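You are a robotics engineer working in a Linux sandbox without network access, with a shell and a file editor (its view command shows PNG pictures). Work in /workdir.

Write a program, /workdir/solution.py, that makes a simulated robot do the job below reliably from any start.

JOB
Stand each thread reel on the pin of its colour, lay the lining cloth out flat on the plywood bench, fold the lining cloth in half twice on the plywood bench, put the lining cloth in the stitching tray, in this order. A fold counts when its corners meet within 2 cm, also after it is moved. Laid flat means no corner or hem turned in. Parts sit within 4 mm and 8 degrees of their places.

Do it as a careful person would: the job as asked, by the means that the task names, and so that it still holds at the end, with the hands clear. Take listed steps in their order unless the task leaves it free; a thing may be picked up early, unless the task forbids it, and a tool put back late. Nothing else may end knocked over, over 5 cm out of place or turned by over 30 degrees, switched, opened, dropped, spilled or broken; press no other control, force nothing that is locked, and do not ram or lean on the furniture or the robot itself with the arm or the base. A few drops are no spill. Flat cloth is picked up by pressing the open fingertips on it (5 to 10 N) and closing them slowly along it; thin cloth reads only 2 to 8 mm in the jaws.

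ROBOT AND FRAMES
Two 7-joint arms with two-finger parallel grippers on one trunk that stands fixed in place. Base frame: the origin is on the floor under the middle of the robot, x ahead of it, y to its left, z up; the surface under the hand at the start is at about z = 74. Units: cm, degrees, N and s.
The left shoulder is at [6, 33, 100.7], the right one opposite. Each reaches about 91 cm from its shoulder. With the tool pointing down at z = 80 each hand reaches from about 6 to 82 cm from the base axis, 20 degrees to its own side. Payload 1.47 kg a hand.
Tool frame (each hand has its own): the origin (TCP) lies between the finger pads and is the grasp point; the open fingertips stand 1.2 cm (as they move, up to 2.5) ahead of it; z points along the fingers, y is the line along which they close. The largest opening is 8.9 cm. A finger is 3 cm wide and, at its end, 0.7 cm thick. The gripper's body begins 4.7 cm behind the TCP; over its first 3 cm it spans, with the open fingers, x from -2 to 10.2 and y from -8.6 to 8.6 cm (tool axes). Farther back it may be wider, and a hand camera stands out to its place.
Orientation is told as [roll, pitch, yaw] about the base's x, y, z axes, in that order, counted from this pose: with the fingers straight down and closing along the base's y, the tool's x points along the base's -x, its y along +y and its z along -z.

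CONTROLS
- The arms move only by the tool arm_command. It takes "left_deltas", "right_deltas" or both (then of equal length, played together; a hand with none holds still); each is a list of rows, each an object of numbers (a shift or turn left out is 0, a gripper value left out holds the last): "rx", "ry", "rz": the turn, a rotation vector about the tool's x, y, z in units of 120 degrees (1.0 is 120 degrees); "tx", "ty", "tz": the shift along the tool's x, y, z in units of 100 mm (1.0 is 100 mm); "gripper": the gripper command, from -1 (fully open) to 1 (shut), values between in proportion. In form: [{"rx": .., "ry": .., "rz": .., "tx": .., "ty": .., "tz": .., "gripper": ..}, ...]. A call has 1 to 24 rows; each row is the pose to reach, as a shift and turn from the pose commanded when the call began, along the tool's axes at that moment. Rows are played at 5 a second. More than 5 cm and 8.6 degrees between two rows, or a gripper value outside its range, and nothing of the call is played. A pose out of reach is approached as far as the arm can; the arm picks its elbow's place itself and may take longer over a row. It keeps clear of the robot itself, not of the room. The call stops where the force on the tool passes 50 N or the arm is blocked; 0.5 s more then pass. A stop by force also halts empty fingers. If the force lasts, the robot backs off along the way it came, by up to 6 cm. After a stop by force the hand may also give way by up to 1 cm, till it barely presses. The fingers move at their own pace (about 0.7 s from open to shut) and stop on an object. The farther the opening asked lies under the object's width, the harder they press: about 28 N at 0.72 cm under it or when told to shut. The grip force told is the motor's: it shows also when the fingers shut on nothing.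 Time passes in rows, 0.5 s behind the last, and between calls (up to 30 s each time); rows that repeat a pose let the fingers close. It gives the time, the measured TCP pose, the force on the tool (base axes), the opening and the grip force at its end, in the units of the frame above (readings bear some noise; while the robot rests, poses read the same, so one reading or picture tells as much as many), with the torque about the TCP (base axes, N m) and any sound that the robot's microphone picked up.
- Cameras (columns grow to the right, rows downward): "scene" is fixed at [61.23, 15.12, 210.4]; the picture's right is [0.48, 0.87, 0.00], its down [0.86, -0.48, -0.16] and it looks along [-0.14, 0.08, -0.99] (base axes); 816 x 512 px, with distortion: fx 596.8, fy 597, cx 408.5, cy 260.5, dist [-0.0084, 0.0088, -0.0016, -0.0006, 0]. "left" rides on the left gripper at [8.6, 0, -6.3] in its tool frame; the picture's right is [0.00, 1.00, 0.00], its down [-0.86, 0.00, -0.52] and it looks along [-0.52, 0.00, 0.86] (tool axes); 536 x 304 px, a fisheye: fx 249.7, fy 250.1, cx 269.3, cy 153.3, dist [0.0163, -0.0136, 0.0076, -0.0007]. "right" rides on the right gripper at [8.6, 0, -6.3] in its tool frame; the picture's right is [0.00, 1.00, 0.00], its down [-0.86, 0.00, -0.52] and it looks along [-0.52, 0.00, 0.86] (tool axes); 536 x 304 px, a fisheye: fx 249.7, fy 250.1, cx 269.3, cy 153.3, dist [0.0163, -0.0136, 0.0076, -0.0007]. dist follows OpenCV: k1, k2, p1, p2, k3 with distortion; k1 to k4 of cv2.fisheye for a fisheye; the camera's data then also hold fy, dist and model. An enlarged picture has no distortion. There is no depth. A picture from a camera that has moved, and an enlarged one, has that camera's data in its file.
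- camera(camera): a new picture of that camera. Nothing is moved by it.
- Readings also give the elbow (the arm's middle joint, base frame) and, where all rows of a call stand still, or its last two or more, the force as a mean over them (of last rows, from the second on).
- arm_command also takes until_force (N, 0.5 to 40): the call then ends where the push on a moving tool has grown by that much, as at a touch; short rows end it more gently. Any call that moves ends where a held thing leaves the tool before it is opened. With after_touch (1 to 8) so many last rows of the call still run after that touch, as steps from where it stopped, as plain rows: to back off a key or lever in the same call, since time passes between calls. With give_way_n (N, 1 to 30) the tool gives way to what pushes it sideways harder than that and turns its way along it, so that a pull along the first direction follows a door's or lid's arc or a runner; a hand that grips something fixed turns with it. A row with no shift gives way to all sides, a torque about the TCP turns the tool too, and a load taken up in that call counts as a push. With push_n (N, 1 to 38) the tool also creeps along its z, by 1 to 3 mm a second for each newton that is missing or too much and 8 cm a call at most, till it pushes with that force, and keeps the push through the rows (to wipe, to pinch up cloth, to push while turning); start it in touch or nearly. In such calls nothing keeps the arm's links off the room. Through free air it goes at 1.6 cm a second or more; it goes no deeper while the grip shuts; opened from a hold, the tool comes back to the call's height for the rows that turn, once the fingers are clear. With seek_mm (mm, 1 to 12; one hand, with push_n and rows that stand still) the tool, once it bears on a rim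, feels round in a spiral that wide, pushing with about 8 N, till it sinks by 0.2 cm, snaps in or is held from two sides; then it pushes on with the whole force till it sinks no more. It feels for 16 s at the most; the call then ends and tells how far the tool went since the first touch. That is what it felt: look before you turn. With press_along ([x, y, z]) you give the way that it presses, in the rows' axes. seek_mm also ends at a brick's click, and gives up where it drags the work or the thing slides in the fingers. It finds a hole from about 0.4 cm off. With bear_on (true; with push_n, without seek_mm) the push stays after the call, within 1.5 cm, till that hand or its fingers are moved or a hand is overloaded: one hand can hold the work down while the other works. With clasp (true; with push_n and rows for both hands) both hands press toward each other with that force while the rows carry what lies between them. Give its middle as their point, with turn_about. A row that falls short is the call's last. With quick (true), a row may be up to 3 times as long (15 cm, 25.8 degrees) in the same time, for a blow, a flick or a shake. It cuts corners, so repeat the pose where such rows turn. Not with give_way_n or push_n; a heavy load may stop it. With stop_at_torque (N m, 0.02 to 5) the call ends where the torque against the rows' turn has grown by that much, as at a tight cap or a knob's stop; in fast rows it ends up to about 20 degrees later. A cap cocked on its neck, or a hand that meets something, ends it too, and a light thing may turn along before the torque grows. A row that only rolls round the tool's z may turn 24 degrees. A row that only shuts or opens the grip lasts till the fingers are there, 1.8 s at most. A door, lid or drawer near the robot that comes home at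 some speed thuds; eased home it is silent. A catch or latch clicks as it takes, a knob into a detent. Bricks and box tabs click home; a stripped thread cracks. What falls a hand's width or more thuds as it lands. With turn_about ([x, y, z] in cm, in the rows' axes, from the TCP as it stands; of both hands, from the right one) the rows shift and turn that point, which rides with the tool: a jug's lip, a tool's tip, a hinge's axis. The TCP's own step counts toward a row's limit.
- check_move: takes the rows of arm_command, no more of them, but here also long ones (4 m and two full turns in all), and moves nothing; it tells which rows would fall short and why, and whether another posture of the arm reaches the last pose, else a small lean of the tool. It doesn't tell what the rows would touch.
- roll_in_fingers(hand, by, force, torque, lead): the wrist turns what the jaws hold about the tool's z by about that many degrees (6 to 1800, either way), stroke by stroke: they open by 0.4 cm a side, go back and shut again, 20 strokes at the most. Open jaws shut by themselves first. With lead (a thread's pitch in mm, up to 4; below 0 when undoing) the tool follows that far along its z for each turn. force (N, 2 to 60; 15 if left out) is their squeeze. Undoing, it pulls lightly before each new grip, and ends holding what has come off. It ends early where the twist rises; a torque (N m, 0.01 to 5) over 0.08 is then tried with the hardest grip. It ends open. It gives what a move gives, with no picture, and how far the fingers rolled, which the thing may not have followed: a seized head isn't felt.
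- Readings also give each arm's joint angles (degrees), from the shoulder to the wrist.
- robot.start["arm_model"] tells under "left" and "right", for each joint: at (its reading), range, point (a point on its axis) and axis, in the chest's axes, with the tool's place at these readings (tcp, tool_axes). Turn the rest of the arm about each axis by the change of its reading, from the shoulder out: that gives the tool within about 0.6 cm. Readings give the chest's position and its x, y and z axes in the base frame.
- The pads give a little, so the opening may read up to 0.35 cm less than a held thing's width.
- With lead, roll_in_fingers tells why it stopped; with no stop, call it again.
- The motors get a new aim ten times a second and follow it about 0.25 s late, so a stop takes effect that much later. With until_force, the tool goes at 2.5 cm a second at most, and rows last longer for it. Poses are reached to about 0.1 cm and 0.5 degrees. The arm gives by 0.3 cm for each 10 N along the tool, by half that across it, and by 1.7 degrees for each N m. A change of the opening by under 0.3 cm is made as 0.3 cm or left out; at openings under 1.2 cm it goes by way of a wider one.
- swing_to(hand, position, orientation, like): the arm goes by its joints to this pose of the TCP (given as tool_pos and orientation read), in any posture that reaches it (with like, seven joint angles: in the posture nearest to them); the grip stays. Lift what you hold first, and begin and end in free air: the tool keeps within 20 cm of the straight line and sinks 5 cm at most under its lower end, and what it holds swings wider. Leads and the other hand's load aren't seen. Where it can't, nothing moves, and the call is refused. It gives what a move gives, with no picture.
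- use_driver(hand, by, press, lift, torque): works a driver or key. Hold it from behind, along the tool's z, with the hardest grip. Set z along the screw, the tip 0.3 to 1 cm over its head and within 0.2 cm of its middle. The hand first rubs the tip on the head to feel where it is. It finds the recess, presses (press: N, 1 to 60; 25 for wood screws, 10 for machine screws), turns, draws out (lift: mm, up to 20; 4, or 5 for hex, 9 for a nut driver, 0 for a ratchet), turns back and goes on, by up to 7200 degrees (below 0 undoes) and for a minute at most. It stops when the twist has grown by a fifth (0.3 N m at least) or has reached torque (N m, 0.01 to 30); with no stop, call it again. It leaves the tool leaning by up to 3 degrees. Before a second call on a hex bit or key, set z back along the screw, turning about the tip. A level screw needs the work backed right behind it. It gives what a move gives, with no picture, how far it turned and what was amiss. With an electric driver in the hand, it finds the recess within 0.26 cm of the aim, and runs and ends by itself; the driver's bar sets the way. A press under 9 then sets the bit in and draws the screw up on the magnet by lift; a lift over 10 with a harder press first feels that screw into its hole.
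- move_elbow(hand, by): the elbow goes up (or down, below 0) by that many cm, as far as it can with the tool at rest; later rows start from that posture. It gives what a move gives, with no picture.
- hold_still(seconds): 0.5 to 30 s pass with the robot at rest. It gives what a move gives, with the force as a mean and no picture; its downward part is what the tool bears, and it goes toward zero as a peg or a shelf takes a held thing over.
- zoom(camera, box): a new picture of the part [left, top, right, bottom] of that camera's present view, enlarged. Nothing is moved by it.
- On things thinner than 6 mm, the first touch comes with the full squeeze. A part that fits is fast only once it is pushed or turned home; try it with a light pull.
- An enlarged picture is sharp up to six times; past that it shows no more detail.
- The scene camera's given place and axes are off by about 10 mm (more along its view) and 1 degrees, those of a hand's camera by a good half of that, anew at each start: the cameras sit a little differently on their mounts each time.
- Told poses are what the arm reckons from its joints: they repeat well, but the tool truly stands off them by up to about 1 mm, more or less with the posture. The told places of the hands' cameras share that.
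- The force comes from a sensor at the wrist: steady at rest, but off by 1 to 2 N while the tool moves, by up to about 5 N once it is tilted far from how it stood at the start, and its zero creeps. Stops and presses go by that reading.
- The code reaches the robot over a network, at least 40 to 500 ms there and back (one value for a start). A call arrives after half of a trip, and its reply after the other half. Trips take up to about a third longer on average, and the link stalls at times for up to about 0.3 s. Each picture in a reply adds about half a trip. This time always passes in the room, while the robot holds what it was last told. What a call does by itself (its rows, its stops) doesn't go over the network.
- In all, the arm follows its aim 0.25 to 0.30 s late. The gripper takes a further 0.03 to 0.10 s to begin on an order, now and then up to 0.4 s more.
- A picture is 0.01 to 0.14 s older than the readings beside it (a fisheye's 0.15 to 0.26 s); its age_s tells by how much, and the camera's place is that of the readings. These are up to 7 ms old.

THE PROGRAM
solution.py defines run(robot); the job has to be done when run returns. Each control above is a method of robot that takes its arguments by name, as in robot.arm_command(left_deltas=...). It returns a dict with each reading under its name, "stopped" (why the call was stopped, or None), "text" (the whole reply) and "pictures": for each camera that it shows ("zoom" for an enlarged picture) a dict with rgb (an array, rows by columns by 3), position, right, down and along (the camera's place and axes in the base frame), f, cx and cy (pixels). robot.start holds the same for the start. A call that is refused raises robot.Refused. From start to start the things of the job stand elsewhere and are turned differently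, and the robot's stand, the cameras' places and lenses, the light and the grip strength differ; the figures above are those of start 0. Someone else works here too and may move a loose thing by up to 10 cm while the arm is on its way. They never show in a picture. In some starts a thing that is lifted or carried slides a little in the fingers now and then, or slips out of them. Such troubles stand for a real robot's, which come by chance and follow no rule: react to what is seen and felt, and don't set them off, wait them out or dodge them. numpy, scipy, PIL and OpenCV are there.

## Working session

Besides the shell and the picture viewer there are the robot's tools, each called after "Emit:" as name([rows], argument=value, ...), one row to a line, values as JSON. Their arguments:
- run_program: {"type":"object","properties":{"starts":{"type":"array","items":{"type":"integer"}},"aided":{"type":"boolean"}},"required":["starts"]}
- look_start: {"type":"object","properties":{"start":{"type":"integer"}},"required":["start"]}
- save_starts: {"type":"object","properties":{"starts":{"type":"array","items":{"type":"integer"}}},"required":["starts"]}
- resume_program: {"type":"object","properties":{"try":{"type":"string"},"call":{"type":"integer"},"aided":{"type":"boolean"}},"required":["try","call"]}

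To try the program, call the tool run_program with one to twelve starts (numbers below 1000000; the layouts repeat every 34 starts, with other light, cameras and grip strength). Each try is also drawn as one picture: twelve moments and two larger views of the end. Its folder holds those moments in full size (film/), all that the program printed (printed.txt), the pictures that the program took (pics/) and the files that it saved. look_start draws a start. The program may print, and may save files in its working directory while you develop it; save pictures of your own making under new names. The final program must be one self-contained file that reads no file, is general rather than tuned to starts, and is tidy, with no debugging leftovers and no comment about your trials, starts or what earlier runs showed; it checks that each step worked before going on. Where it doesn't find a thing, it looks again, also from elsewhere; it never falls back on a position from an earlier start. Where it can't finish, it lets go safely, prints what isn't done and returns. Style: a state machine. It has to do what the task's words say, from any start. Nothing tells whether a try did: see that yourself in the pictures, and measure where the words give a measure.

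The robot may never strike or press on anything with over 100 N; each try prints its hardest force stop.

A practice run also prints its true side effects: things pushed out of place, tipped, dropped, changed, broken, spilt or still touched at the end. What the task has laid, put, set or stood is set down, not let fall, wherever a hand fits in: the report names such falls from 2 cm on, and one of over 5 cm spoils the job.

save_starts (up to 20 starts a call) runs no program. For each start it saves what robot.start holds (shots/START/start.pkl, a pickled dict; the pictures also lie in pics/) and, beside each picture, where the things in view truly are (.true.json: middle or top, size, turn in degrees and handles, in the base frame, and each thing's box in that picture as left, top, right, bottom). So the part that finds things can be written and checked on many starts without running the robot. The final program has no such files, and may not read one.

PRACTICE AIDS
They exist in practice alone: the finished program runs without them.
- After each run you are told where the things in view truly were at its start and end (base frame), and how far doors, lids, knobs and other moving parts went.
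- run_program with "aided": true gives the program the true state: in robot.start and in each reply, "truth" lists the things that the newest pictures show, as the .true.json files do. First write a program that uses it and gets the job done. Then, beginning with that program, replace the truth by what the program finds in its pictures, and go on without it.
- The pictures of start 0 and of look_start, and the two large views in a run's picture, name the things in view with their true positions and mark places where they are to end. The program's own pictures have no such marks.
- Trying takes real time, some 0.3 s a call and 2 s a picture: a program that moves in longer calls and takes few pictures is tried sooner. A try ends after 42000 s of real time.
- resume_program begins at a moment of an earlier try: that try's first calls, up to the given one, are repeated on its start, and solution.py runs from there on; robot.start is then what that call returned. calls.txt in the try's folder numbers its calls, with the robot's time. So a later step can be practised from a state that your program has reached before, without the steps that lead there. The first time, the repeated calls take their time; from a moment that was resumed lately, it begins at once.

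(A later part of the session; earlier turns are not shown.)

View /workdir/tmp/a.png

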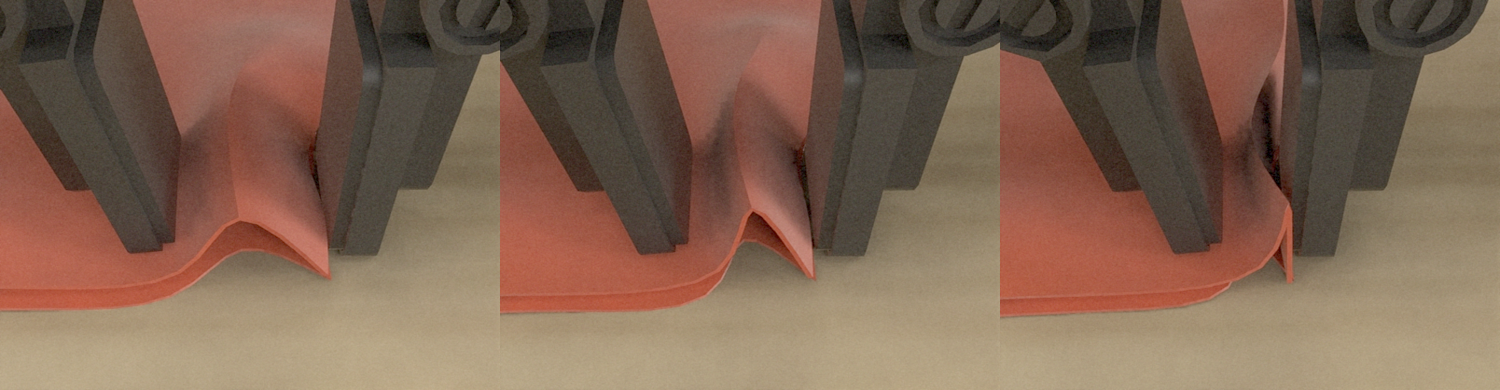

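```bash
cd /workdir; wc -l src/*.py; cat src/h_cloth.py
```

```text
    73 src/a_head.py
   224 src/b_arm.py
   286 src/c_body.py
   143 src/d_view.py
   232 src/e_find.py
   142 src/e_outline.py
   245 src/f_world.py
   384 src/g_reels.py
   570 src/h_cloth.py
    58 src/z_main.py
  2357 total


# ---------------------------------------------------------------- states: the cloth

PINCH_OPENING, RIDGE_OPENING = 5.5, 5.0
FINGER_THICKNESS, CORNER_INSET = 0.7, 2.0
OVER_DEPTH, DRAG_DEPTH = 4.4, 6.5  # how much of an edge is swept up to fold it over, and to drag the cloth
ARM_GIVE = 0.04  # cm for each newton
TOUCH = 15.0  # N, ends a move that meets something unforeseen
CLOTH_AREA = CLOTH_SIDES[0] * CLOTH_SIDES[1]
P = dict(odepth=4.0, oinset=2.5, oforce=15.0, opush=3.5, orise=0.3, ostep=0.08, lead=False, odrop=0.7, oopen=3.0, oahead=0.7, olean=0.0, edge=1.0, flip=False, near=1.5, depth=4.0, height=2.5, lean=0.0, slack=0.8, drape=True, folddrag=(4.0, 5.0), flat=0.9, overreels=20.0)


@dataclass(frozen=True)
class Pinch:
    """Both fingers pressed on the cloth, to meet at a spot. They move evenly; or one is the anchor
    on the spot while the other sweeps toward it, with the tool perhaps canted by some degrees."""
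    spot: np.ndarray
    sweep: np.ndarray
    opening: float
    force: float = 10.0
    anchored: bool = False
    layered: bool = False
    step: float = 0.0

    def pose(self, turn, opening, z):
        middle = self.spot - self.anchored * opening / 2 * self.sweep
        cant = math.degrees(self.step / (max(opening, 2.0) + 2 * FINGER_THICKNESS))
        return turn.leaning(cant * self.sweep).touching(at(middle, z), opening)

    def anchor_share(self, wrench):
        """How much of the push the anchor bears, from the force and the torque on the tool."""
        force, torque = np.split(wrench, 2)
        moment = -100.0 * torque[:2] @ across(self.sweep) - tip_ahead(self.opening) * force[:2] @ self.sweep
        return np.clip(0.5 + moment / (max(force[2], 3.0) * (self.opening + FINGER_THICKNESS)), 0.0, 1.0)

    @staticmethod
    def from_edge(point, inward, depth):
        """The pinch that sweeps up all layers of a folded cloth from a point of its edge."""
        return Pinch(point + depth * inward, inward, depth + 1.5, P["oforce"], True, True, P["ostep"])


def side_middles(corners):
    return (corners + np.roll(corners, -1, 0)) / 2


def rectangle(low, high):
    return np.array([low, (high[0], low[1]), high, (low[0], high[1])], float)


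def filling(low, high):
    """Points all over a rectangle."""
    return np.stack(np.meshgrid(*np.linspace(low, high, 15).T), -1).reshape(-1, 2)


def trail(hang, first, last):
    """Runs and heights by which a hanging cloth is begun to be laid down: it is dragged when its
    hem first touches, so that this trails, and again at last."""
    touch = hang + first + last
    return [(touch + 1.5, hang + 1.5), (touch - 1.5, hang - 1.5), (touch - 1.5 - first, hang - 3.5)]


def drape(hang, edge):
    """The same for a cloth that is let down beyond the bench's edge and drawn up over it."""
    return [(edge + 2.5, hang + 2.0), (edge + 2.5, hang - 5.5), (edge - 0.45 * hang, 0.58 * hang)]


def distinct(frames, costs, count):
    """The numbers of the cheapest frames that differ from each other."""
    best = []
    for k in np.argsort(costs)[:600]:
        if len(best) < count and all(length(frames[k].centre - frames[b].centre) + abs(frames[k].yaw - frames[b].yaw) / 4 > 3.2 for b in best):
            best.append(k)
    return best


def legs(routes, first, last=None):
    """The key poses of routes, as legs for all their hands."""
    return [{route.hand: route.keys[k] for route in routes} for k in range(len(routes[0].keys))[first:last]]


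def cheapest(plans):
    return min(filter(None, plans), key=total_price, default=[])


class ClothStates:
    """The states that lay the cloth out, fold it and put it in the tray."""

    def begin_cloth(self):
        self.place.heap = []
        self.fallback = self.recover_cloth
        return self.look_at_cloth

    def look_at_cloth(self):
        """Tells from the cloth's outline how far the job has come, and so what is next."""
        last, self.cloth = self.cloth, self.place.cloth_outline()
        if self.overhangs():
            return self.draw_back
        seen = self.folds_seen()
        if seen is None or seen > self.folds:
            self.folds = self.cloth_steps = 0
            gain = self.cloth.area - (last.area if last else 0.0)
            self.tries["stuck"] = 0 if gain > 0.04 * self.cloth.area else self.tries["stuck"] + 1
            return self.lift_cloth
        self.folds, self.cloth_steps = seen, seen + 1 + (seen == 2 and self.place.in_tray(self.cloth.rim))
        return (self.fold_hanging, self.fold_over, self.drag_to_tray, None)[self.cloth_steps - 1]

    def overhangs(self):
        """Whether the cloth lies spread, with a hem at the bench's front edge."""
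        at_edge = (self.cloth.rim[:, 0] < self.place.corner[0] + 1.5).sum() * self.cloth.STEP
        self.tries["draws"] = self.tries["draws"] + 1 if at_edge > 8.0 and self.cloth.area > 0.7 * CLOTH_AREA else 0
        return 0 < self.tries["draws"] < 3

    def folds_seen(self):
        """How often the cloth is neatly folded, 0 if it lies flat; None if it is neither."""
        sides = self.cloth.sides
        for halved in itertools.product((0, 1), (0, 1)):
            folds = sum(halved)
            wanted = np.tile(np.divide(CLOTH_SIDES, np.exp2(halved)), 2)
            off = min(np.abs(np.roll(sides, k) - wanted).max() for k in (0, 1))
            if max(off, self.cloth.unevenness) < (P["flat"], 2.5, 3.5)[folds]:
                return folds
        return None

    # Taking hold of it and letting go.

    def cloth_routes(self, options, **how):
        if not all(options.values()):
            return []
        if len(options) == 1:
            how["other"] = self.place.parking(OTHER[next(iter(options))]).postures
        return self.body.routes_together(options, PINCH_OPENING, self.place.blocks(), **how)

    def pinch_options(self, hand, pinches, outboard, onward, most_tilt=42):
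        """The ways to take one of some pinches and go on, best with the camera outboard; onward
        yields costs and further poses for a pinch and a turn of the tool."""
        grips = []
        tilts = [tilt for tilt in (0, 7, -7, 16, -16, 28, -28, 42, -42) if abs(tilt) <= most_tilt]
        for (rank, pinch), side, tilt in itertools.product(enumerate(pinches), (90, -90), tilts):
            heading = bearing(pinch.sweep) + side
            turn = self.body.arm[hand].unwound(Pose.tilted(at(pinch.spot, BENCH_Z), heading, tilt))
            grip = pinch.pose(turn, pinch.opening, BENCH_Z)
            grips.append((abs(tilt) + 40 * rank + 10 * (way(heading) @ outboard < 0), [grip.at_height(TRAVEL_Z), grip], (pinch, turn)))
        clear = [route.keys for route in self.body.routes(hand, grips, PINCH_OPENING, self.place.blocks()) if route.room > 0]
        grips = sorted((grip for grip in grips if any(grip[1] is keys for keys in clear)), key=lambda grip: grip[0])
        return [(cost + more, keys + poses, note) for cost, keys, note in grips[:9] for more, poses in onward(*note)]

    def press(self, grips, openings):
        """Puts the fingers down on the cloth. grips: for each hand a pinch and the turn of the
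        tool. Returns the poses last aimed at, and the height to which each hand has to go for its force."""
        body = self.body

        def poses(heights):
            return {hand: pinch.pose(turn, openings[hand], heights[hand]) for hand, (pinch, turn) in grips.items()}

        if any(body.pose(hand).tips[2] > BENCH_Z + 3.0 for hand in grips):
            body.move({**poses(dict.fromkeys(grips, BENCH_Z + 1.8)), "open": openings}, until_force=TOUCH)
        free, heights = {hand: body.wrench(hand) for hand in grips}, dict.fromkeys(grips, BENCH_Z - 0.1)
        body.move(poses(heights), speed=4.0)
        for again in (True, False):
            aims, pushes = poses(heights), {hand: body.force(hand)[2] - free[hand][2] for hand in grips}
            [pinch.anchor_share(body.wrench(hand) - free[hand]) for hand, (pinch, _) in grips.items()]
            heights = {hand: heights[hand] - ARM_GIVE * max(pinch.force - pushes[hand], -10.0) for hand, (pinch, _) in grips.items()}
            if not again or all(pushes[hand] > pinch.force / 2 for hand, (pinch, _) in grips.items()):
                return aims, heights
            body.check(body.play({hand: [(pose, None)] for hand, pose in poses(heights).items()}, aims))

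    def pinch(self, grips):
        """Presses the open fingers on the cloth, shuts them along the bench and eases off."""
        aims, heights = self.press(grips, {hand: pinch.opening for hand, (pinch, _) in grips.items()})
        count = round(4 + 1.4 * max(pinch.opening for pinch, _ in grips.values()))
        tracks = {}
        for hand, (pinch, turn) in grips.items():
            openings = [*np.linspace(pinch.opening, 0.0, count), 0.0, 0.0]
            poses = [pinch.pose(turn, opening, heights[hand] if opening > 0.3 else BENCH_Z + 0.2) for opening in openings]
            tracks[hand] = list(zip([*poses, poses[-1]], [pinch.opening, *openings]) if P["lead"] else zip([poses[0], *poses], [pinch.opening, *openings]))
        self.holding = {**self.holding, **grips}
        self.body.check(self.body.play(tracks, aims))
        self.note_holds()

    def note_holds(self):
        self.holding = {hand: grip for hand, grip in self.holding.items() if self.body.opening(hand) > 0.05}

    def approach(self, routes):
        """Goes to the beginning of routes and on down toward the cloth."""
        for hand in set(HANDS) - {route.hand for route in routes}:
            self.place.park(hand)
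        for route in sorted(routes, key=lambda route: -route.keys[0].pos[0]):
            self.place.go(route)
        self.body.move({**{route.hand: route.keys[1].raised(7.0) for route in routes},
                        "open": {route.hand: route.note[0].opening for route in routes}})

    def take(self, routes):
        """Pinches the cloth at the beginning of routes. Returns whether all hands hold it."""
        self.approach(routes)
        self.pinch({route.hand: route.note for route in routes})
        return len(self.holding) == len(routes)

    def spread(self, grips):
        """Presses the shut fingers down and opens them along the bench, which draws flat what they held."""
        aims, heights = self.press(grips, dict.fromkeys(grips, 0.0))
        tracks = {}
        for hand, (pinch, turn) in grips.items():
            z = heights[hand]
            steps = [(opening, z) for opening in (0.0, *np.linspace(1.3, pinch.opening, 9))]
            steps += [(pinch.opening, height) for height in (z, z + 1.0, *np.linspace(z + 4.0, TRAVEL_Z - 2.0, 4))]
            tracks[hand] = [(pinch.pose(turn, opening, height), opening) for opening, height in steps]
        self.holding = {}
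        self.body.check(self.body.play(tracks, aims))

    def release(self, down, opened, opening):
        """Opens the fingers slowly on their way from one pose to another, and takes them up."""
        self.holding = {}
        self.body.check(self.body.play({hand: [(down[hand].blend(pose, t), opening * t) for t in (*np.linspace(0.3, 1.0, 5), 1.0, 1.0)]
                                        for hand, pose in opened.items()}))
        self.body.move({**{hand: pose.raised(5.0) for hand, pose in opened.items()}, "speed": 6.0},
                       {hand: pose.at_height(TRAVEL_Z) for hand, pose in opened.items()})

    def trailing(self, hand, goal, back, turn, runs, lean, opening):
        """The poses to lower a hanging cloth by runs and heights to a goal, so that it trails out behind, and to leave it."""
        *high, low, down = [at(goal + run * back, BENCH_Z + height) for run, height in runs]
        poses = [self.body.arm[hand].reaching(point, turn.heading, turn.lean) for point in high]
        turn = turn.leaning(lean * back)
        opened = turn.touching(down - at((opening / 2 - 0.75) * back, 0.0), opening)
        return poses + [turn.touching(low), turn.touching(down), opened, opened.at_height(TRAVEL_Z)]

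    def trail_down(self, routes, speed):
        """Follows routes that end by trailing, till the fingers are down."""
        *hung, touch, drag, low, down, _, _ = legs(routes, 2)
        self.body.move(*hung, {"wait": 1.0}, speed=1.4 * speed)
        self.body.move(touch, drag, low, speed=speed)
        self.body.move(down, until_force=TOUCH)

    # Laying it out.

    def places_to_lay(self, width, aheads=(3.0, 5.5, 8.0, 11.0, 14.0), yaws=range(-20, 21, 4)):
        """Frames for the cloth's near edge, some way ahead of the bench's, between tray and board; the best first."""
        place = self.place
        shape = filling((0.0, -width / 2), (CLOTH_SIDES[int(width < np.mean(CLOTH_SIDES))], width / 2))
        frames = [Frame(place.corner + [ahead, aside], yaw) for ahead in aheads for aside in np.arange(45.0, 95.0) for yaw in yaws]
        points = np.array([frame.place(shape) for frame in frames])
        free = place.bare(np.maximum(points, place.corner + [7.0 * (min(aheads) < 3.0), 0.0])).min(1)
        costs = (5 * np.maximum(3.0 - free, 0) - 0.3 * np.minimum(free, 7.0) + 0.3 * np.abs(points[..., 0].min(1) - 29.0)
                 + np.array([abs(frame.yaw) / 5 + abs(frame.centre[1]) / 10 for frame in frames]))
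        return [frames[k] for k in distinct(frames, costs, 12)]

    def lift_routes(self, tips, hang):
        """Routes on which hands sweep up tips of the cloth and hold it up between them over a place."""
        points = {hand: tip.point for hand, tip in tips.items()}
        middle = self.cloth.rim.mean(0)
        chords = {hand: points.get(OTHER[hand], middle) - points[hand] for hand in tips}
        width = np.clip(length(chords["left"]) - 5.0, 17.0, 30.0) if len(tips) == 2 else 0.0
        options = {}
        for hand, tip in tips.items():
            toward = 1 if (tip.ways[0] - tip.ways[1]) @ chords[hand] > 0 else -1
            along = tip.ways[toward < 0]
            swing = wrap(-90 * SIDE[hand] - bearing(chords[hand])) + wrap(bearing(chords[hand]) - bearing(along))
            end = hang + [0.0, SIDE[hand] * width / 2]
            turned = width / 2 * unit(unit(-chords[hand]) + [0.0, SIDE[hand]])
            midway = (np.mean(list(points.values()), 0) + hang) / 2 + turned

            def onward(pinch, turn, arm=self.body.arm[hand], swing=swing * (width > 0), midway=midway, end=end):
                for lean in (0.0, 25.0):
                    yield lean / 5, [turn.touching(at(pinch.spot, BENCH_Z + 9.0)),
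                                     arm.reaching(at(midway, 102.0), turn.heading + swing / 2, lean * way(arm.outward(midway))),
                                     arm.reaching(at(end, 122.0), turn.heading + swing, lean * way(arm.outward(end)))]

            inward = toward * across(along)
< truncated lines 281-347 >
...ding)[0] for hand, (pinch, turn) in self.holding.items())
        ways = [(frame, widths[0], False, (6.0, 3.0)) for more in (0.0, 1.0, 2.0) if held > 29.0 and (behind >= 0 or P["flip"])
                for frame in self.places_to_lay(np.clip(held + 2 * CORNER_INSET, *CLOTH_SIDES), [P["edge"] + more - 3.0], (-4, 0, 4))[:2]]
        ways += [(frame, width, away, drags) for width in widths for away in (behind < 0, behind >= 0) for frame in frames[:8]
                 for drags in ((6.0, 3.0), (4.0, 0.0))]
        ways += [(frame, widths[-1], False, (0.0, -6.0)) for frame in frames]
        routes = next(filter(None, (self.lay_routes(*how) for how in ways)), None)
        if not routes:
            raise Setback("there is no way to lay the lining cloth down")
        self.trail_down(routes, 16.0)
        self.holding = {}
        body.move({"open": {route.hand: 6.0 for route in routes}, "wait": 0.6})
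        body.move(*legs(routes, -2))
        return self.look_at_cloth

    def draw_back(self):
        """Presses on the far corners and slides the cloth back onto the bench: a hem that has hung free trails out flat."""
        corners, sides = self.cloth.corners, self.cloth.sides
        k = int(np.argmax(side_middles(corners)[:, 0]))
        along = unit(corners[k - 3] - corners[k])
        outward = -across(along)
        span = CLOTH_SIDES[int(sides[k] < np.mean(CLOTH_SIDES))]
        slide = (self.place.corner[0] + 4.0 - (corners[[k, k - 3]] - span * outward)[:, 0].min()) * unit(outward + way(0.0))

        def onward(pinch, turn):
            end = pinch.pose(turn, 0.0, BENCH_Z).shifted(slide)
            yield 0.0, [end, end.at_height(TRAVEL_Z)]

        options = {}
        for hand, corner, inward in zip(HANDS, corners[[k - 3, k]], (-along, along)):
            spot = corner + 4.5 * inward - 3.0 * outward
            options[hand] = self.pinch_options(hand, [Pinch(spot, sweep, 0.0, 7.0) for sweep in (along, outward)], outward, onward)
        routes = self.cloth_routes(options)
        if not routes:
            return self.lift_cloth
        self.approach(routes)
        aims, heights = self.press({route.hand: route.note for route in routes}, dict.fromkeys(HANDS, 0.0))
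        shares = np.linspace(0.0, 1.0, round(2 + length(slide) / 1.2))
        self.body.check(self.body.play({hand: [(aim.shifted(at(share * slide, heights[hand] - BENCH_Z)), 0.0) for share in (*shares, 1.0)]
                                        for hand, aim in aims.items()}, aims))
        self.body.move(*legs(routes, -1))
        return self.look_at_cloth

    # Folding it.

    def places_for_strip(self, half, lie):
        """Yields costs, frames and trailing ways for the once folded cloth, whose fold has some bearing now.
        A frame's x runs along it toward the tray. Cheap is what is handy and leads straight into the tray."""
        place = self.place
        shape = np.vstack([filling(-half, half), [(half[0] + 3.0, -2.0), (half[0] + 3.0, 2.0)]])
        frames = [Frame(place.corner + [ahead, aside], yaw) for ahead in np.arange(14.0, 45.0, 2.5)
                  for aside in np.arange(45.0, 100.0, 1.5) for yaw in range(-130, -49, 8)]
        free = place.bare(np.array([frame.place(shape) for frame in frames])).min(1)
        frames, costs = list(itertools.compress(frames, free > 0.3)), 10 * np.maximum(2.5 - free[free > 0.3], 0)
        costs += [self.entries(frame.place([-DRAG_DEPTH, 0.0]), frame.axes[0])[0][0] / 2 + abs(wrap(2 * (frame.yaw - lie))) / 6
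                  for frame in frames]
        shoulders = [self.body.arm[hand].shoulder[:2] for hand in HANDS]
        costs += [2 * max(length(frame.place([-DRAG_DEPTH, 0.0]) - shoulders[1]) - 64.0, 0.0) for frame in frames]
        for side in (1, -1):
            wrists = np.array([frame.place([(end * (half[0] - CORNER_INSET), -side * (half[1] + 6.5)) for end in (-1, 1)]) for frame in frames])
            reach = length(wrists.reshape(-1, 2, 2) - shoulders)
            landing = np.array([frame.place(filling((-half[0], side * half[1]), (half[0], side * (half[1] + 9.0)))) for frame in frames])
            total = (costs + (8 * np.maximum(31.5 - reach, 0) + 3 * np.maximum(reach - 67.0, 0)).sum(1)
                     + 10 * np.maximum(1.0 - place.bare(landing.reshape(-1, 225, 2)).min(1), 0))
            yield from ((total[k], frames[k], side * frames[k].axes[1]) for k in distinct(frames, total, 10))

    def hang_routes(self, pinches, frame, back, half, draped):
        """Routes for both hands to take two pinches, hang the cloth up by them and lay it down in a frame."""
        middle, plans = np.mean([pinch.spot for pinch in pinches], 0), []
        swing = wrap(2 * (frame.yaw - bearing(pinches[1].spot - pinches[0].spot))) / 2
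        hang, goal = 2 * half[1] - RIDGE_OPENING / 2 + 0.5, frame.centre - (half[1] - RIDGE_OPENING / 2) * back
        for hands in (HANDS, HANDS[::-1]):
            options = {}
            for hand, pinch in zip(hands, pinches):
                end = Frame(goal, swing).place(pinch.spot - middle)
                runs = drape(hang, (self.place.corner[0] - end[0]) / back[0]) if draped else trail(hang, *P["folddrag"])
                runs += [(P["folddrag"][1] + 3.0, 3.4), (0.0, 0.5)]

                def onward(pinch, turn, hand=hand, end=end, runs=runs):
                    up = self.body.arm[hand].reaching(at(pinch.spot, BENCH_Z + hang + 2.0), turn.heading, turn.lean)
                    yield 0.0, [up] + self.trailing(hand, end, back, turn.turned(swing, turn.pos), runs, 20.0, 3.5)

                options[hand] = self.pinch_options(hand, [pinch], pinch.spot - middle, onward)
            plans.append(self.cloth_routes(options))
        return cheapest(plans)

    def first_fold_routes(self):
        """Routes to hang the flat cloth up by its middle and lay it down, if possible where the next steps can follow."""
        corners, sides = self.cloth.corners, self.cloth.sides
        choices = []
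        for k in (0, 1):
            crease = side_middles(corners)[k::2]
            half, lie = np.array([length(crease[1] - crease[0]) / 2, sides[k::2].mean() / 4]), bearing(crease[1] - crease[0])
            pinches = [Pinch(end + CORNER_INSET * unit(crease.mean(0) - end), across(way(lie)), RIDGE_OPENING) for end in crease]
            choices += [(cost + 60 * abs(way(lie)[0]) + 25 * (not draped), pinches, frame, back, half, draped)
                        for cost, frame, back in self.places_for_strip(half, lie) for draped in {False, P["drape"] and back[0] < -0.94}]
        choices.sort(key=lambda choice: choice[0])
        for foresight, (_, pinches, frame, back, half, draped) in itertools.product((True, False), choices):
            if not foresight or self.over_routes(frame.place(rectangle(-half, half)), 1, True):
                routes = self.hang_routes(pinches, frame, back, half, draped)
                if routes:
                    return routes
        return []

    def fold_hanging(self):
        """The first fold: hung up by the ends of its middle line, the cloth falls into halves."""
        routes = self.first_fold_routes()
        self.tries["pinches"] += 1
        if not routes or self.tries["pinches"] > 3:
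            self.tries["pinches"] = 0
            return self.lift_cloth
        if not self.take(routes):
            self.spread({route.hand: route.note for route in routes})
            return self.look_at_cloth
        self.folds, self.tries["pinches"] = 1, 0
        self.trail_down(routes, 10.0)
        self.release(*legs(routes, -3, -1), 3.5)
        return self.look_at_cloth

    def over_routes(self, corners, k, foresight):
        """Routes for both hands to take the corners at a strip's end and lay them on those at its other
        end; with foresight only if the cloth can then be dragged into the tray."""
        along, far_along = unit(corners[k - 3] - corners[k]), unit(corners[k - 2] - corners[k - 1])
        inward, far = across(along), across(far_along)
        depth = P["odepth"]
        folded = np.array([side_middles(corners)[k - 1], side_middles(corners)[k - 3], corners[k - 2], corners[k - 1]])
        if foresight and not self.drag_routes(folded, 0):
            return []
        plans = []
        for hands in (HANDS, HANDS[::-1]):
            options = {}
            for hand, corner, partner, side in zip(hands, corners[[k, k - 3]], corners[[k - 1, k - 2]], (1, -1)):
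                loose = side * along[0] > 0
                inset = side * (P["oinset"] if loose else CORNER_INSET)
                pinch = Pinch.from_edge(corner + inset * along, inward, depth)
                goal = partner + inset * far_along - (depth - P["oahead"]) * far

                def onward(pinch, turn, goal=goal, ahead=unit(goal - pinch.spot)):
                    for lean, tilt in itertools.product({P["olean"], 0.0}, (0.0, 15.0, -15.0)):
                        end = turn.turned(wrap(bearing(far) - bearing(inward)), turn.pos).leaning(tilt * far_along - lean * far)
                        opened = end.touching(at(goal + P["opush"] * far, BENCH_Z + P["odrop"] + P["orise"]), P["oopen"])
                        yield abs(tilt) / 2 - lean, [
                            turn.touching(at(pinch.spot + 0.5 * ahead, BENCH_Z + 2.5)), turn.blend(end, 0.3).touching(at(pinch.spot + 8.0 * ahead, BENCH_Z + 10.0)),
                            end.touching(at(goal - 12.0 * ahead, BENCH_Z + 10.0)), end.touching(at(goal - 2.3 * ahead, BENCH_Z + 3.5)),
                            end.touching(at(goal, BENCH_Z + P["odrop"])), opened, opened.at_height(TRAVEL_Z)]

                options[hand] = self.pinch_options(hand, [pinch], -side * along, onward, 0 if loose else 28)
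            plans.append(self.cloth_routes(options))
        return cheapest(plans)

    def fold_over(self):
        """The second fold: the end nearer to the tray is laid on the other, so that the fold faces the tray."""
        corners, sides = self.cloth.corners, self.cloth.sides
        short = int(np.argmin(sides[:2] + sides[2:]))
        ends = sorted((short, short + 2), key=lambda k: length(side_middles(corners)[k] - self.place.tray.centre))
        routes = next(filter(None, (self.over_routes(corners, k, foresight) for foresight in (True, False) for k in ends)), None)
        if not routes:
            return self.lift_cloth
        if not self.take(routes):
            raise Setback("the lining cloth is not in the fingers")
        self.folds, self.crease = 2, -routes[0].note[0].sweep
        up, *over, down, opened, _ = legs(routes, 2)
        self.body.move({**up, "speed": 6.0}, *over, speed=12.0)
        self.body.move(down, until_force=TOUCH)
        self.release(down, opened, P["oopen"])
        return self.look_at_cloth

    # Putting it away.

    def entries(self, spot, forward):
        """For the tray's sides: how much a drag from a spot has to turn to come in there, the way out
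        over that side, the point outside it to come by, and the side's number; the least turn first."""
        tray, found = self.place.tray, []
        for quarter in range(4):
            back = way(tray.yaw + 90 * quarter)
            gate = tray.place(TRAY_BAY) + (BAY_TO_OUTSIDE[quarter] + 5.5) * back
            chord = bearing(gate - spot)
            turn = abs(wrap(chord - bearing(forward))) + abs(wrap(bearing(-back) - chord))
            found.append((turn + P["overreels"] * (quarter == 1), back, gate, quarter))
        return sorted(found, key=lambda entry: entry[0])

    def drag_routes(self, corners, k):
        """Routes for a hand to take the folded cloth at the middle of a side and drag it over the tray's rim."""
        pinch, bay = Pinch.from_edge(side_middles(corners)[k], across(unit(corners[k - 3] - corners[k])), DRAG_DEPTH), self.place.tray.place(TRAY_BAY)
        span = length(side_middles(corners)[k - 2] - side_middles(corners)[k])
        for turning_needed, back, gate, quarter in self.entries(pinch.spot, -pinch.sweep):
            half, over = TRAY_BAY_HALF[quarter % 2], (SEATED_TOP_Z if quarter == 1 else TRAY_RIM_Z) + 6.5
            goal = bay - (half - DRAG_DEPTH - min(3.0, 2 * half - span - 2.5)) * back
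            third = length(gate - pinch.spot) / 3
            curve = BPoly(np.array([pinch.spot, pinch.spot - third * pinch.sweep, gate + third * back, gate])[:, None], [0.0, 1.0])
            path = [(curve(t), BENCH_Z + z, unit(curve(t, 1))) for t, z in zip(np.linspace(0.2, 1.0, 5), (4.0, 4.0, 4.0, 7.0, 10.0))]
            path += [(gate - 7.0 * back, over, -back), (bay + (half - 3.5) * back, over, -back), (goal + 3.0 * back, TRAY_FLOOR_Z + 5.0, -back),
                     (goal - 0.5 * back, TRAY_FLOOR_Z + 4.5, -back), (goal, TRAY_FLOOR_Z + 0.7, -back)]

            def onward(_, turn, path=path, goal=goal, back=back):
                poses = [turn.leaning(-15.0 * pinch.sweep).touching(at(pinch.spot - 0.5 * pinch.sweep, BENCH_Z + 2.5))]
                for point, z, forward in path:
                    leaning = turn.turned(wrap(bearing(forward) - bearing(-pinch.sweep)), turn.pos).leaning(30.0 * forward)
                    poses.append(leaning.touching(at(point, z)))
                opened = poses[-1].touching(at(goal - 2.2 * back, TRAY_FLOOR_Z + 0.7), 5.0)
                yield 0.0, poses + [opened, opened.at_height(TRAVEL_Z)]

            routes = turning_needed < 130 and cheapest(
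                self.cloth_routes({hand: self.pinch_options(hand, [pinch], way(0.0), onward, 16)}) for hand in HANDS)
            if routes:
                return routes
        return []

    def drag_to_tray(self):
        """Drags the folded cloth by its last fold, so that it hangs no more than the rim demands."""
        corners = self.cloth.corners
        routes = self.drag_routes(corners, int(np.argmax(side_middles(corners) @ self.crease)))
        if not routes:
            return self.lift_cloth
        if not self.take(routes):
            raise Setback("the lining cloth is not in the fingers")
        up, *along, down, opened, _ = legs(routes, 2)
        self.body.move({**up, "speed": 6.0}, *along, speed=9.0)
        self.body.move(down, until_force=TOUCH)
        self.release(down, opened, 5.0)
        return self.look_at_cloth

    def recover_cloth(self):
        """After a setback: a hanging cloth is laid down, a low one let go; then hands up and another look."""
        body = self.body
        self.note_holds()
        self.tries["hanging"] += 1
        if any(body.pose(hand).pos[2] > TRAVEL_Z for hand in self.holding) and self.tries["hanging"] % 3:
            return self.lay_cloth
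        if self.holding:
            body.attempt({hand: body.pose(hand).at_height(BENCH_Z + 4.0) for hand in self.holding}, until_force=8)
        body.move({"open": dict.fromkeys(HANDS, PINCH_OPENING), "wait": 0.6})
        self.holding = {}
        for hand in HANDS:
            body.withdraw(hand, TRAVEL_Z, self.place.blocks())
        return self.look_at_cloth
```

```bash
cd /workdir; cat dev/z.sh dev/last.sh; cat exp/zlib.py; cat exp/z5.py; cat exp/z2.py; cat build.sh
```

```text
#!/bin/bash
cd /workdir; echo "Q=dict($1); QD=dict($2)" > exp/q.py; ./build.sh exp/dbg.py exp/res.py exp/zlib.py exp/q.py exp/${3:-z2}.py
#!/bin/bash
cd /workdir; d=$(ls -d runs/* | tail -1); echo $d $(date +%H:%M); grep -E "SHARE|PINCH|LOOK|SETB|CRASH|Error|NOTE" $d/log.txt | sed -E 's/(uneven \S+ folds \S+).*/\1/' | cut -c1-130 | uniq | tail -${1:-12}; cp $d/sheet.png tmp/a.png

from PIL import Image
_shots=[]
def snap(j,hand,tag=''):
    r=j.body.call('camera',camera=hand)['pictures'][hand]['rgb']
    im=np.ascontiguousarray(r[70:304,118:418]); cv2.putText(im,tag,(4,16),0,.5,(255,255,0),1); _shots.append(im)
def snap_scene(j,tag=''):
    c=j.cloth.rim; v=j.place.look_closer(at(c[::5,None]+4*spokes(8),74.)); r=v.picture['rgb']; s=min(300/r.shape[1],234/r.shape[0])
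    im=np.zeros((234,300,3),np.uint8); r=cv2.resize(r,None,fx=s,fy=s,interpolation=cv2.INTER_AREA)[:234,:300]; im[:r.shape[0],:r.shape[1]]=r
    cv2.putText(im,tag,(4,16),0,.5,(255,255,0),1); _shots.append(im)
def sheet(n=4):
    s=_shots+[0*_shots[0]]*(-len(_shots)%n)
    Image.fromarray(np.vstack([np.hstack(s[k:k+n]) for k in range(0,len(s),n)])).save('sheet.png')
def spread_now(j):
    C=CT(j); return f'{length(C[:,None]-C).max():.1f}'
_p0=Job.pinch
def _p1(self,grips):
    _p0(self,grips)
    for h in grips: zsnap(self,h,f'{h} w{self.body.opening(h)}')
    note(self,'pinched')
Job.pinch=_p1
_r0=Job.release
def _r1(self,down,opened,opening):
    
    note(self,'down')
    _r0(self,down,opened,opening)
Job.release=_r1
def zsnap(j,hand,tag=''):
    r=j.body.call('zoom',camera=hand,box=[188,150,348,275])['pictures']['zoom']['rgb']
    im=cv2.resize(r,(300,234),interpolation=cv2.INTER_AREA)[::-1,::-1]; im=np.ascontiguousarray(np.clip(255*(im/255.)**.7,0,255).astype(np.uint8)); cv2.putText(im,tag,(4,226),0,.5,(255,255,0),1); _shots.append(im)
def wrench(b,h): return np.r_[b.force(h),b.readings[h+'_wrist_torque']]
def share(b,h,pinch,zero):
    W=wrench(b,h)-zero; s=at(pinch.sweep,0.); w=b.opening(h); ax=np.cross(s,UP)
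    lever=(100*W[3:]@ax-tip_ahead(w)*(W[:3]@s))/max(W[2],1)
    return f'w{w} F{W[2]:.0f} in{50+50*lever/(w/2+.35):.0f}%'
def note(j,tag):
    C=CT(j); log('NOTE',tag,'S',spread_now(j),' '.join(','.join(f'{v:.1f}' for v in c) for c in C))
_apart=apart
def apart(a,b): return _apart(a,b)+1.0
def slow_pinch(self,grips):
    b=self.body; zero={h:b.wrench(h) for h in grips}
    aims, heights = self.press(grips, {hand: pinch.opening for hand, (pinch, _) in grips.items()})
    tr={hand:[(pinch.pose(turn,o,heights[hand] if o>.3 else BENCH_Z+.2),o) for o in [pinch.opening,*np.linspace(pinch.opening,0.,12),0.,0.]] for hand,(pinch,turn) in grips.items()}
    near=min(grips,key=lambda h:grips[h][0].spot[0]); o={h:[] for h in grips}
    for a,c in((0,2),(2,6),(6,8),(8,10),(10,15)):
        b.check(b.play({h:t[a:c] for h,t in tr.items()},aims)); aims={h:t[c-1][0] for h,t in tr.items()}
        for h in grips:
            W=b.wrench(h)-zero[h]; s=_share(replace(grips[h][0],opening=b.opening(h)),W); o[h].append(f'w{b.opening(h)} a{s*W[2]:.0f} s{(1-s)*W[2]:.0f} f{W[:2]@grips[h][0].sweep:.0f}')
        if a>1: zsnap(self,near,o[near][-1])
    for h in grips: log('NOTE',h,*o[h],sep='|')
    self.holding=dict(grips); note(self,'pinched')
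def experiment(name,j):
    P.update(Q); j.folds=1; j.enter(j.look_at_cloth); Job.pinch=slow_pinch
    j.enter(j.fold_over); n=j.enter(j.look_at_cloth); note(j,'F2'); snap_scene(j,spread_now(j)); sheet(5)
def experiment(name,j):
    P.update(Q); j.folds=1; j.enter(j.look_at_cloth)
    j.enter(j.fold_over); n=j.enter(j.look_at_cloth); note(j,'F2'); snap_scene(j,spread_now(j))
    if n==j.drag_to_tray and float(spread_now(j))<3:
        P.update(QD); j.enter(n); j.enter(j.look_at_cloth); note(j,'D'); snap_scene(j,spread_now(j))
    sheet(3)
#!/bin/bash
cd /workdir; cat src/*.py "$@" > solution.py; python -c "import ast;ast.parse(open('/workdir/solution.py').read())"
```

```bash
cd /workdir; sed -n 278,350p src/h_cloth.py
```

```text
        pairs.sort(key=lambda pair: -cloth.worth(*pair) * (P["near"] if max(tip.point[0] for tip in pair) < cloth.rim[:, 0].mean() else 1.0))
        stuck = self.tries["stuck"] % 4 if cloth.area < 0.8 * CLOTH_AREA else 0
        for pair in pairs[stuck // 2:8] if stuck < 3 else []:
            yield [dict(zip(HANDS, pair)), dict(zip(HANDS, pair[::-1]))]
        for tip in sorted(cloth.tips, key=lambda tip: -tip.quality):
            yield [{hand: tip} for hand in HANDS]

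    def lift_cloth(self):
        """Takes the cloth by what look like the ends of an edge, holds it up and stretches it."""
        body = self.body
        hang = self.places_to_lay(CLOTH_SIDES[0])[0].place([24.0, 0.0])
        routes = next(filter(None, (cheapest(self.lift_routes(tips, hang) for tips in ways) for ways in self.lift_choices())), None)
        if not routes:
            raise Setback("no hand can take the lining cloth")
        if not self.take(routes):
            missed = {route.hand: route.note for route in routes if route.hand not in self.holding}
            body.move({hand: body.pose(hand).raised(4.0) for hand in missed})
            self.pinch({hand: (replace(pinch, spot=pinch.spot + 2.0 * unit(self.cloth.rim.mean(0) - pinch.spot)), turn)
                        for hand, (pinch, turn) in missed.items()})
        if len(self.holding) < len(routes):
            raise Setback("the lining cloth is not in the fingers")
        body.move(*legs(routes, 2))
        for route in routes:
            body.raise_elbow(route.hand)
        if len(routes) == 2:
            spare = (np.hypot(*CLOTH_SIDES) - 6.0 - length(routes[0].keys[-1].tips - routes[1].keys[-1].tips)) / 2
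            body.attempt({route.hand: route.keys[-1].shifted([0.0, SIDE[route.hand] * spare]) for route in routes}, until_force=2.5)
        return self.lay_cloth

    def lay_routes(self, frame, width, away, drags):
        """Routes to trail the hanging cloth out in a frame, away from the robot or toward it."""
        hem = width + 2 * CORNER_INSET
        span = CLOTH_SIDES[int(hem < np.mean(CLOTH_SIDES))]
        back = frame.axes[0] * (-1 if away else 1)
        options = {}
        for hand in self.holding:
            arm, here = self.body.arm[hand], self.body.pose(hand)
            goal = frame.place([span - 3.0 if away else 3.0, SIDE[hand] * width / 2])
            options[hand] = []
            runs = trail(span - 2.3 + 4.0 * (hem < 32.0), *drags) + [(4.0, P["height"] + 1.5), (0.0, P["height"])]
            for lean, aside in itertools.product((0, 14, -14, 28, -28, 42, -42, 56), (0, 20, -20)):
                turn = Pose(here.pos, here.heading + frame.yaw, tuple(lean * way(arm.outward(goal)) + aside * frame.axes[1]))
                options[hand].append((abs(lean) + abs(aside), [here, here, *self.trailing(hand, goal, back, turn, runs, 0.0, 6.0)]))
        return self.cloth_routes(options, onward=True)

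    def lay_cloth(self):
        """Lowers the hanging cloth while drawing it along, so that the side that was up stays up, and
        lets the held hem go just over the bench, where it can spring open."""
        body = self.body
        self.note_holds()
        if not self.holding:
            return self.recover_cloth
        for hand in set(HANDS) - set(self.holding):
            self.place.park(hand)
        held = length(body.pose("left").tips - body.pose("right").tips) - P["slack"] if len(self.holding) == 2 else 0.0
        frames = self.places_to_lay(np.clip(held + 2 * CORNER_INSET, *CLOTH_SIDES))
        widths = sorted({min(held, side + 1.0 - 2 * CORNER_INSET) for side in CLOTH_SIDES}, reverse=True)
        behind = sum(way(bearing(pinch.sweep) + body.pose(hand).heading - turn.heading)[0] for hand, (pinch, turn) in self.holding.items())
        ways = [(frame, widths[0], False, (6.0, 3.0)) for more in (0.0, 1.0, 2.0) if held > 29.0 and (behind >= 0 or P["flip"])
                for frame in self.places_to_lay(np.clip(held + 2 * CORNER_INSET, *CLOTH_SIDES), [P["edge"] + more - 3.0], (-4, 0, 4))[:2]]
        ways += [(frame, width, away, drags) for width in widths for away in (behind < 0, behind >= 0) for frame in frames[:8]
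                 for drags in ((6.0, 3.0), (4.0, 0.0))]
        ways += [(frame, widths[-1], False, (0.0, -6.0)) for frame in frames]
        routes = next(filter(None, (self.lay_routes(*how) for how in ways)), None)
        if not routes:
            raise Setback("there is no way to lay the lining cloth down")
        self.trail_down(routes, 16.0)
        self.holding = {}
        body.move({"open": {route.hand: 6.0 for route in routes}, "wait": 0.6})
        body.move(*legs(routes, -2))
        return self.look_at_cloth

    def draw_back(self):
```

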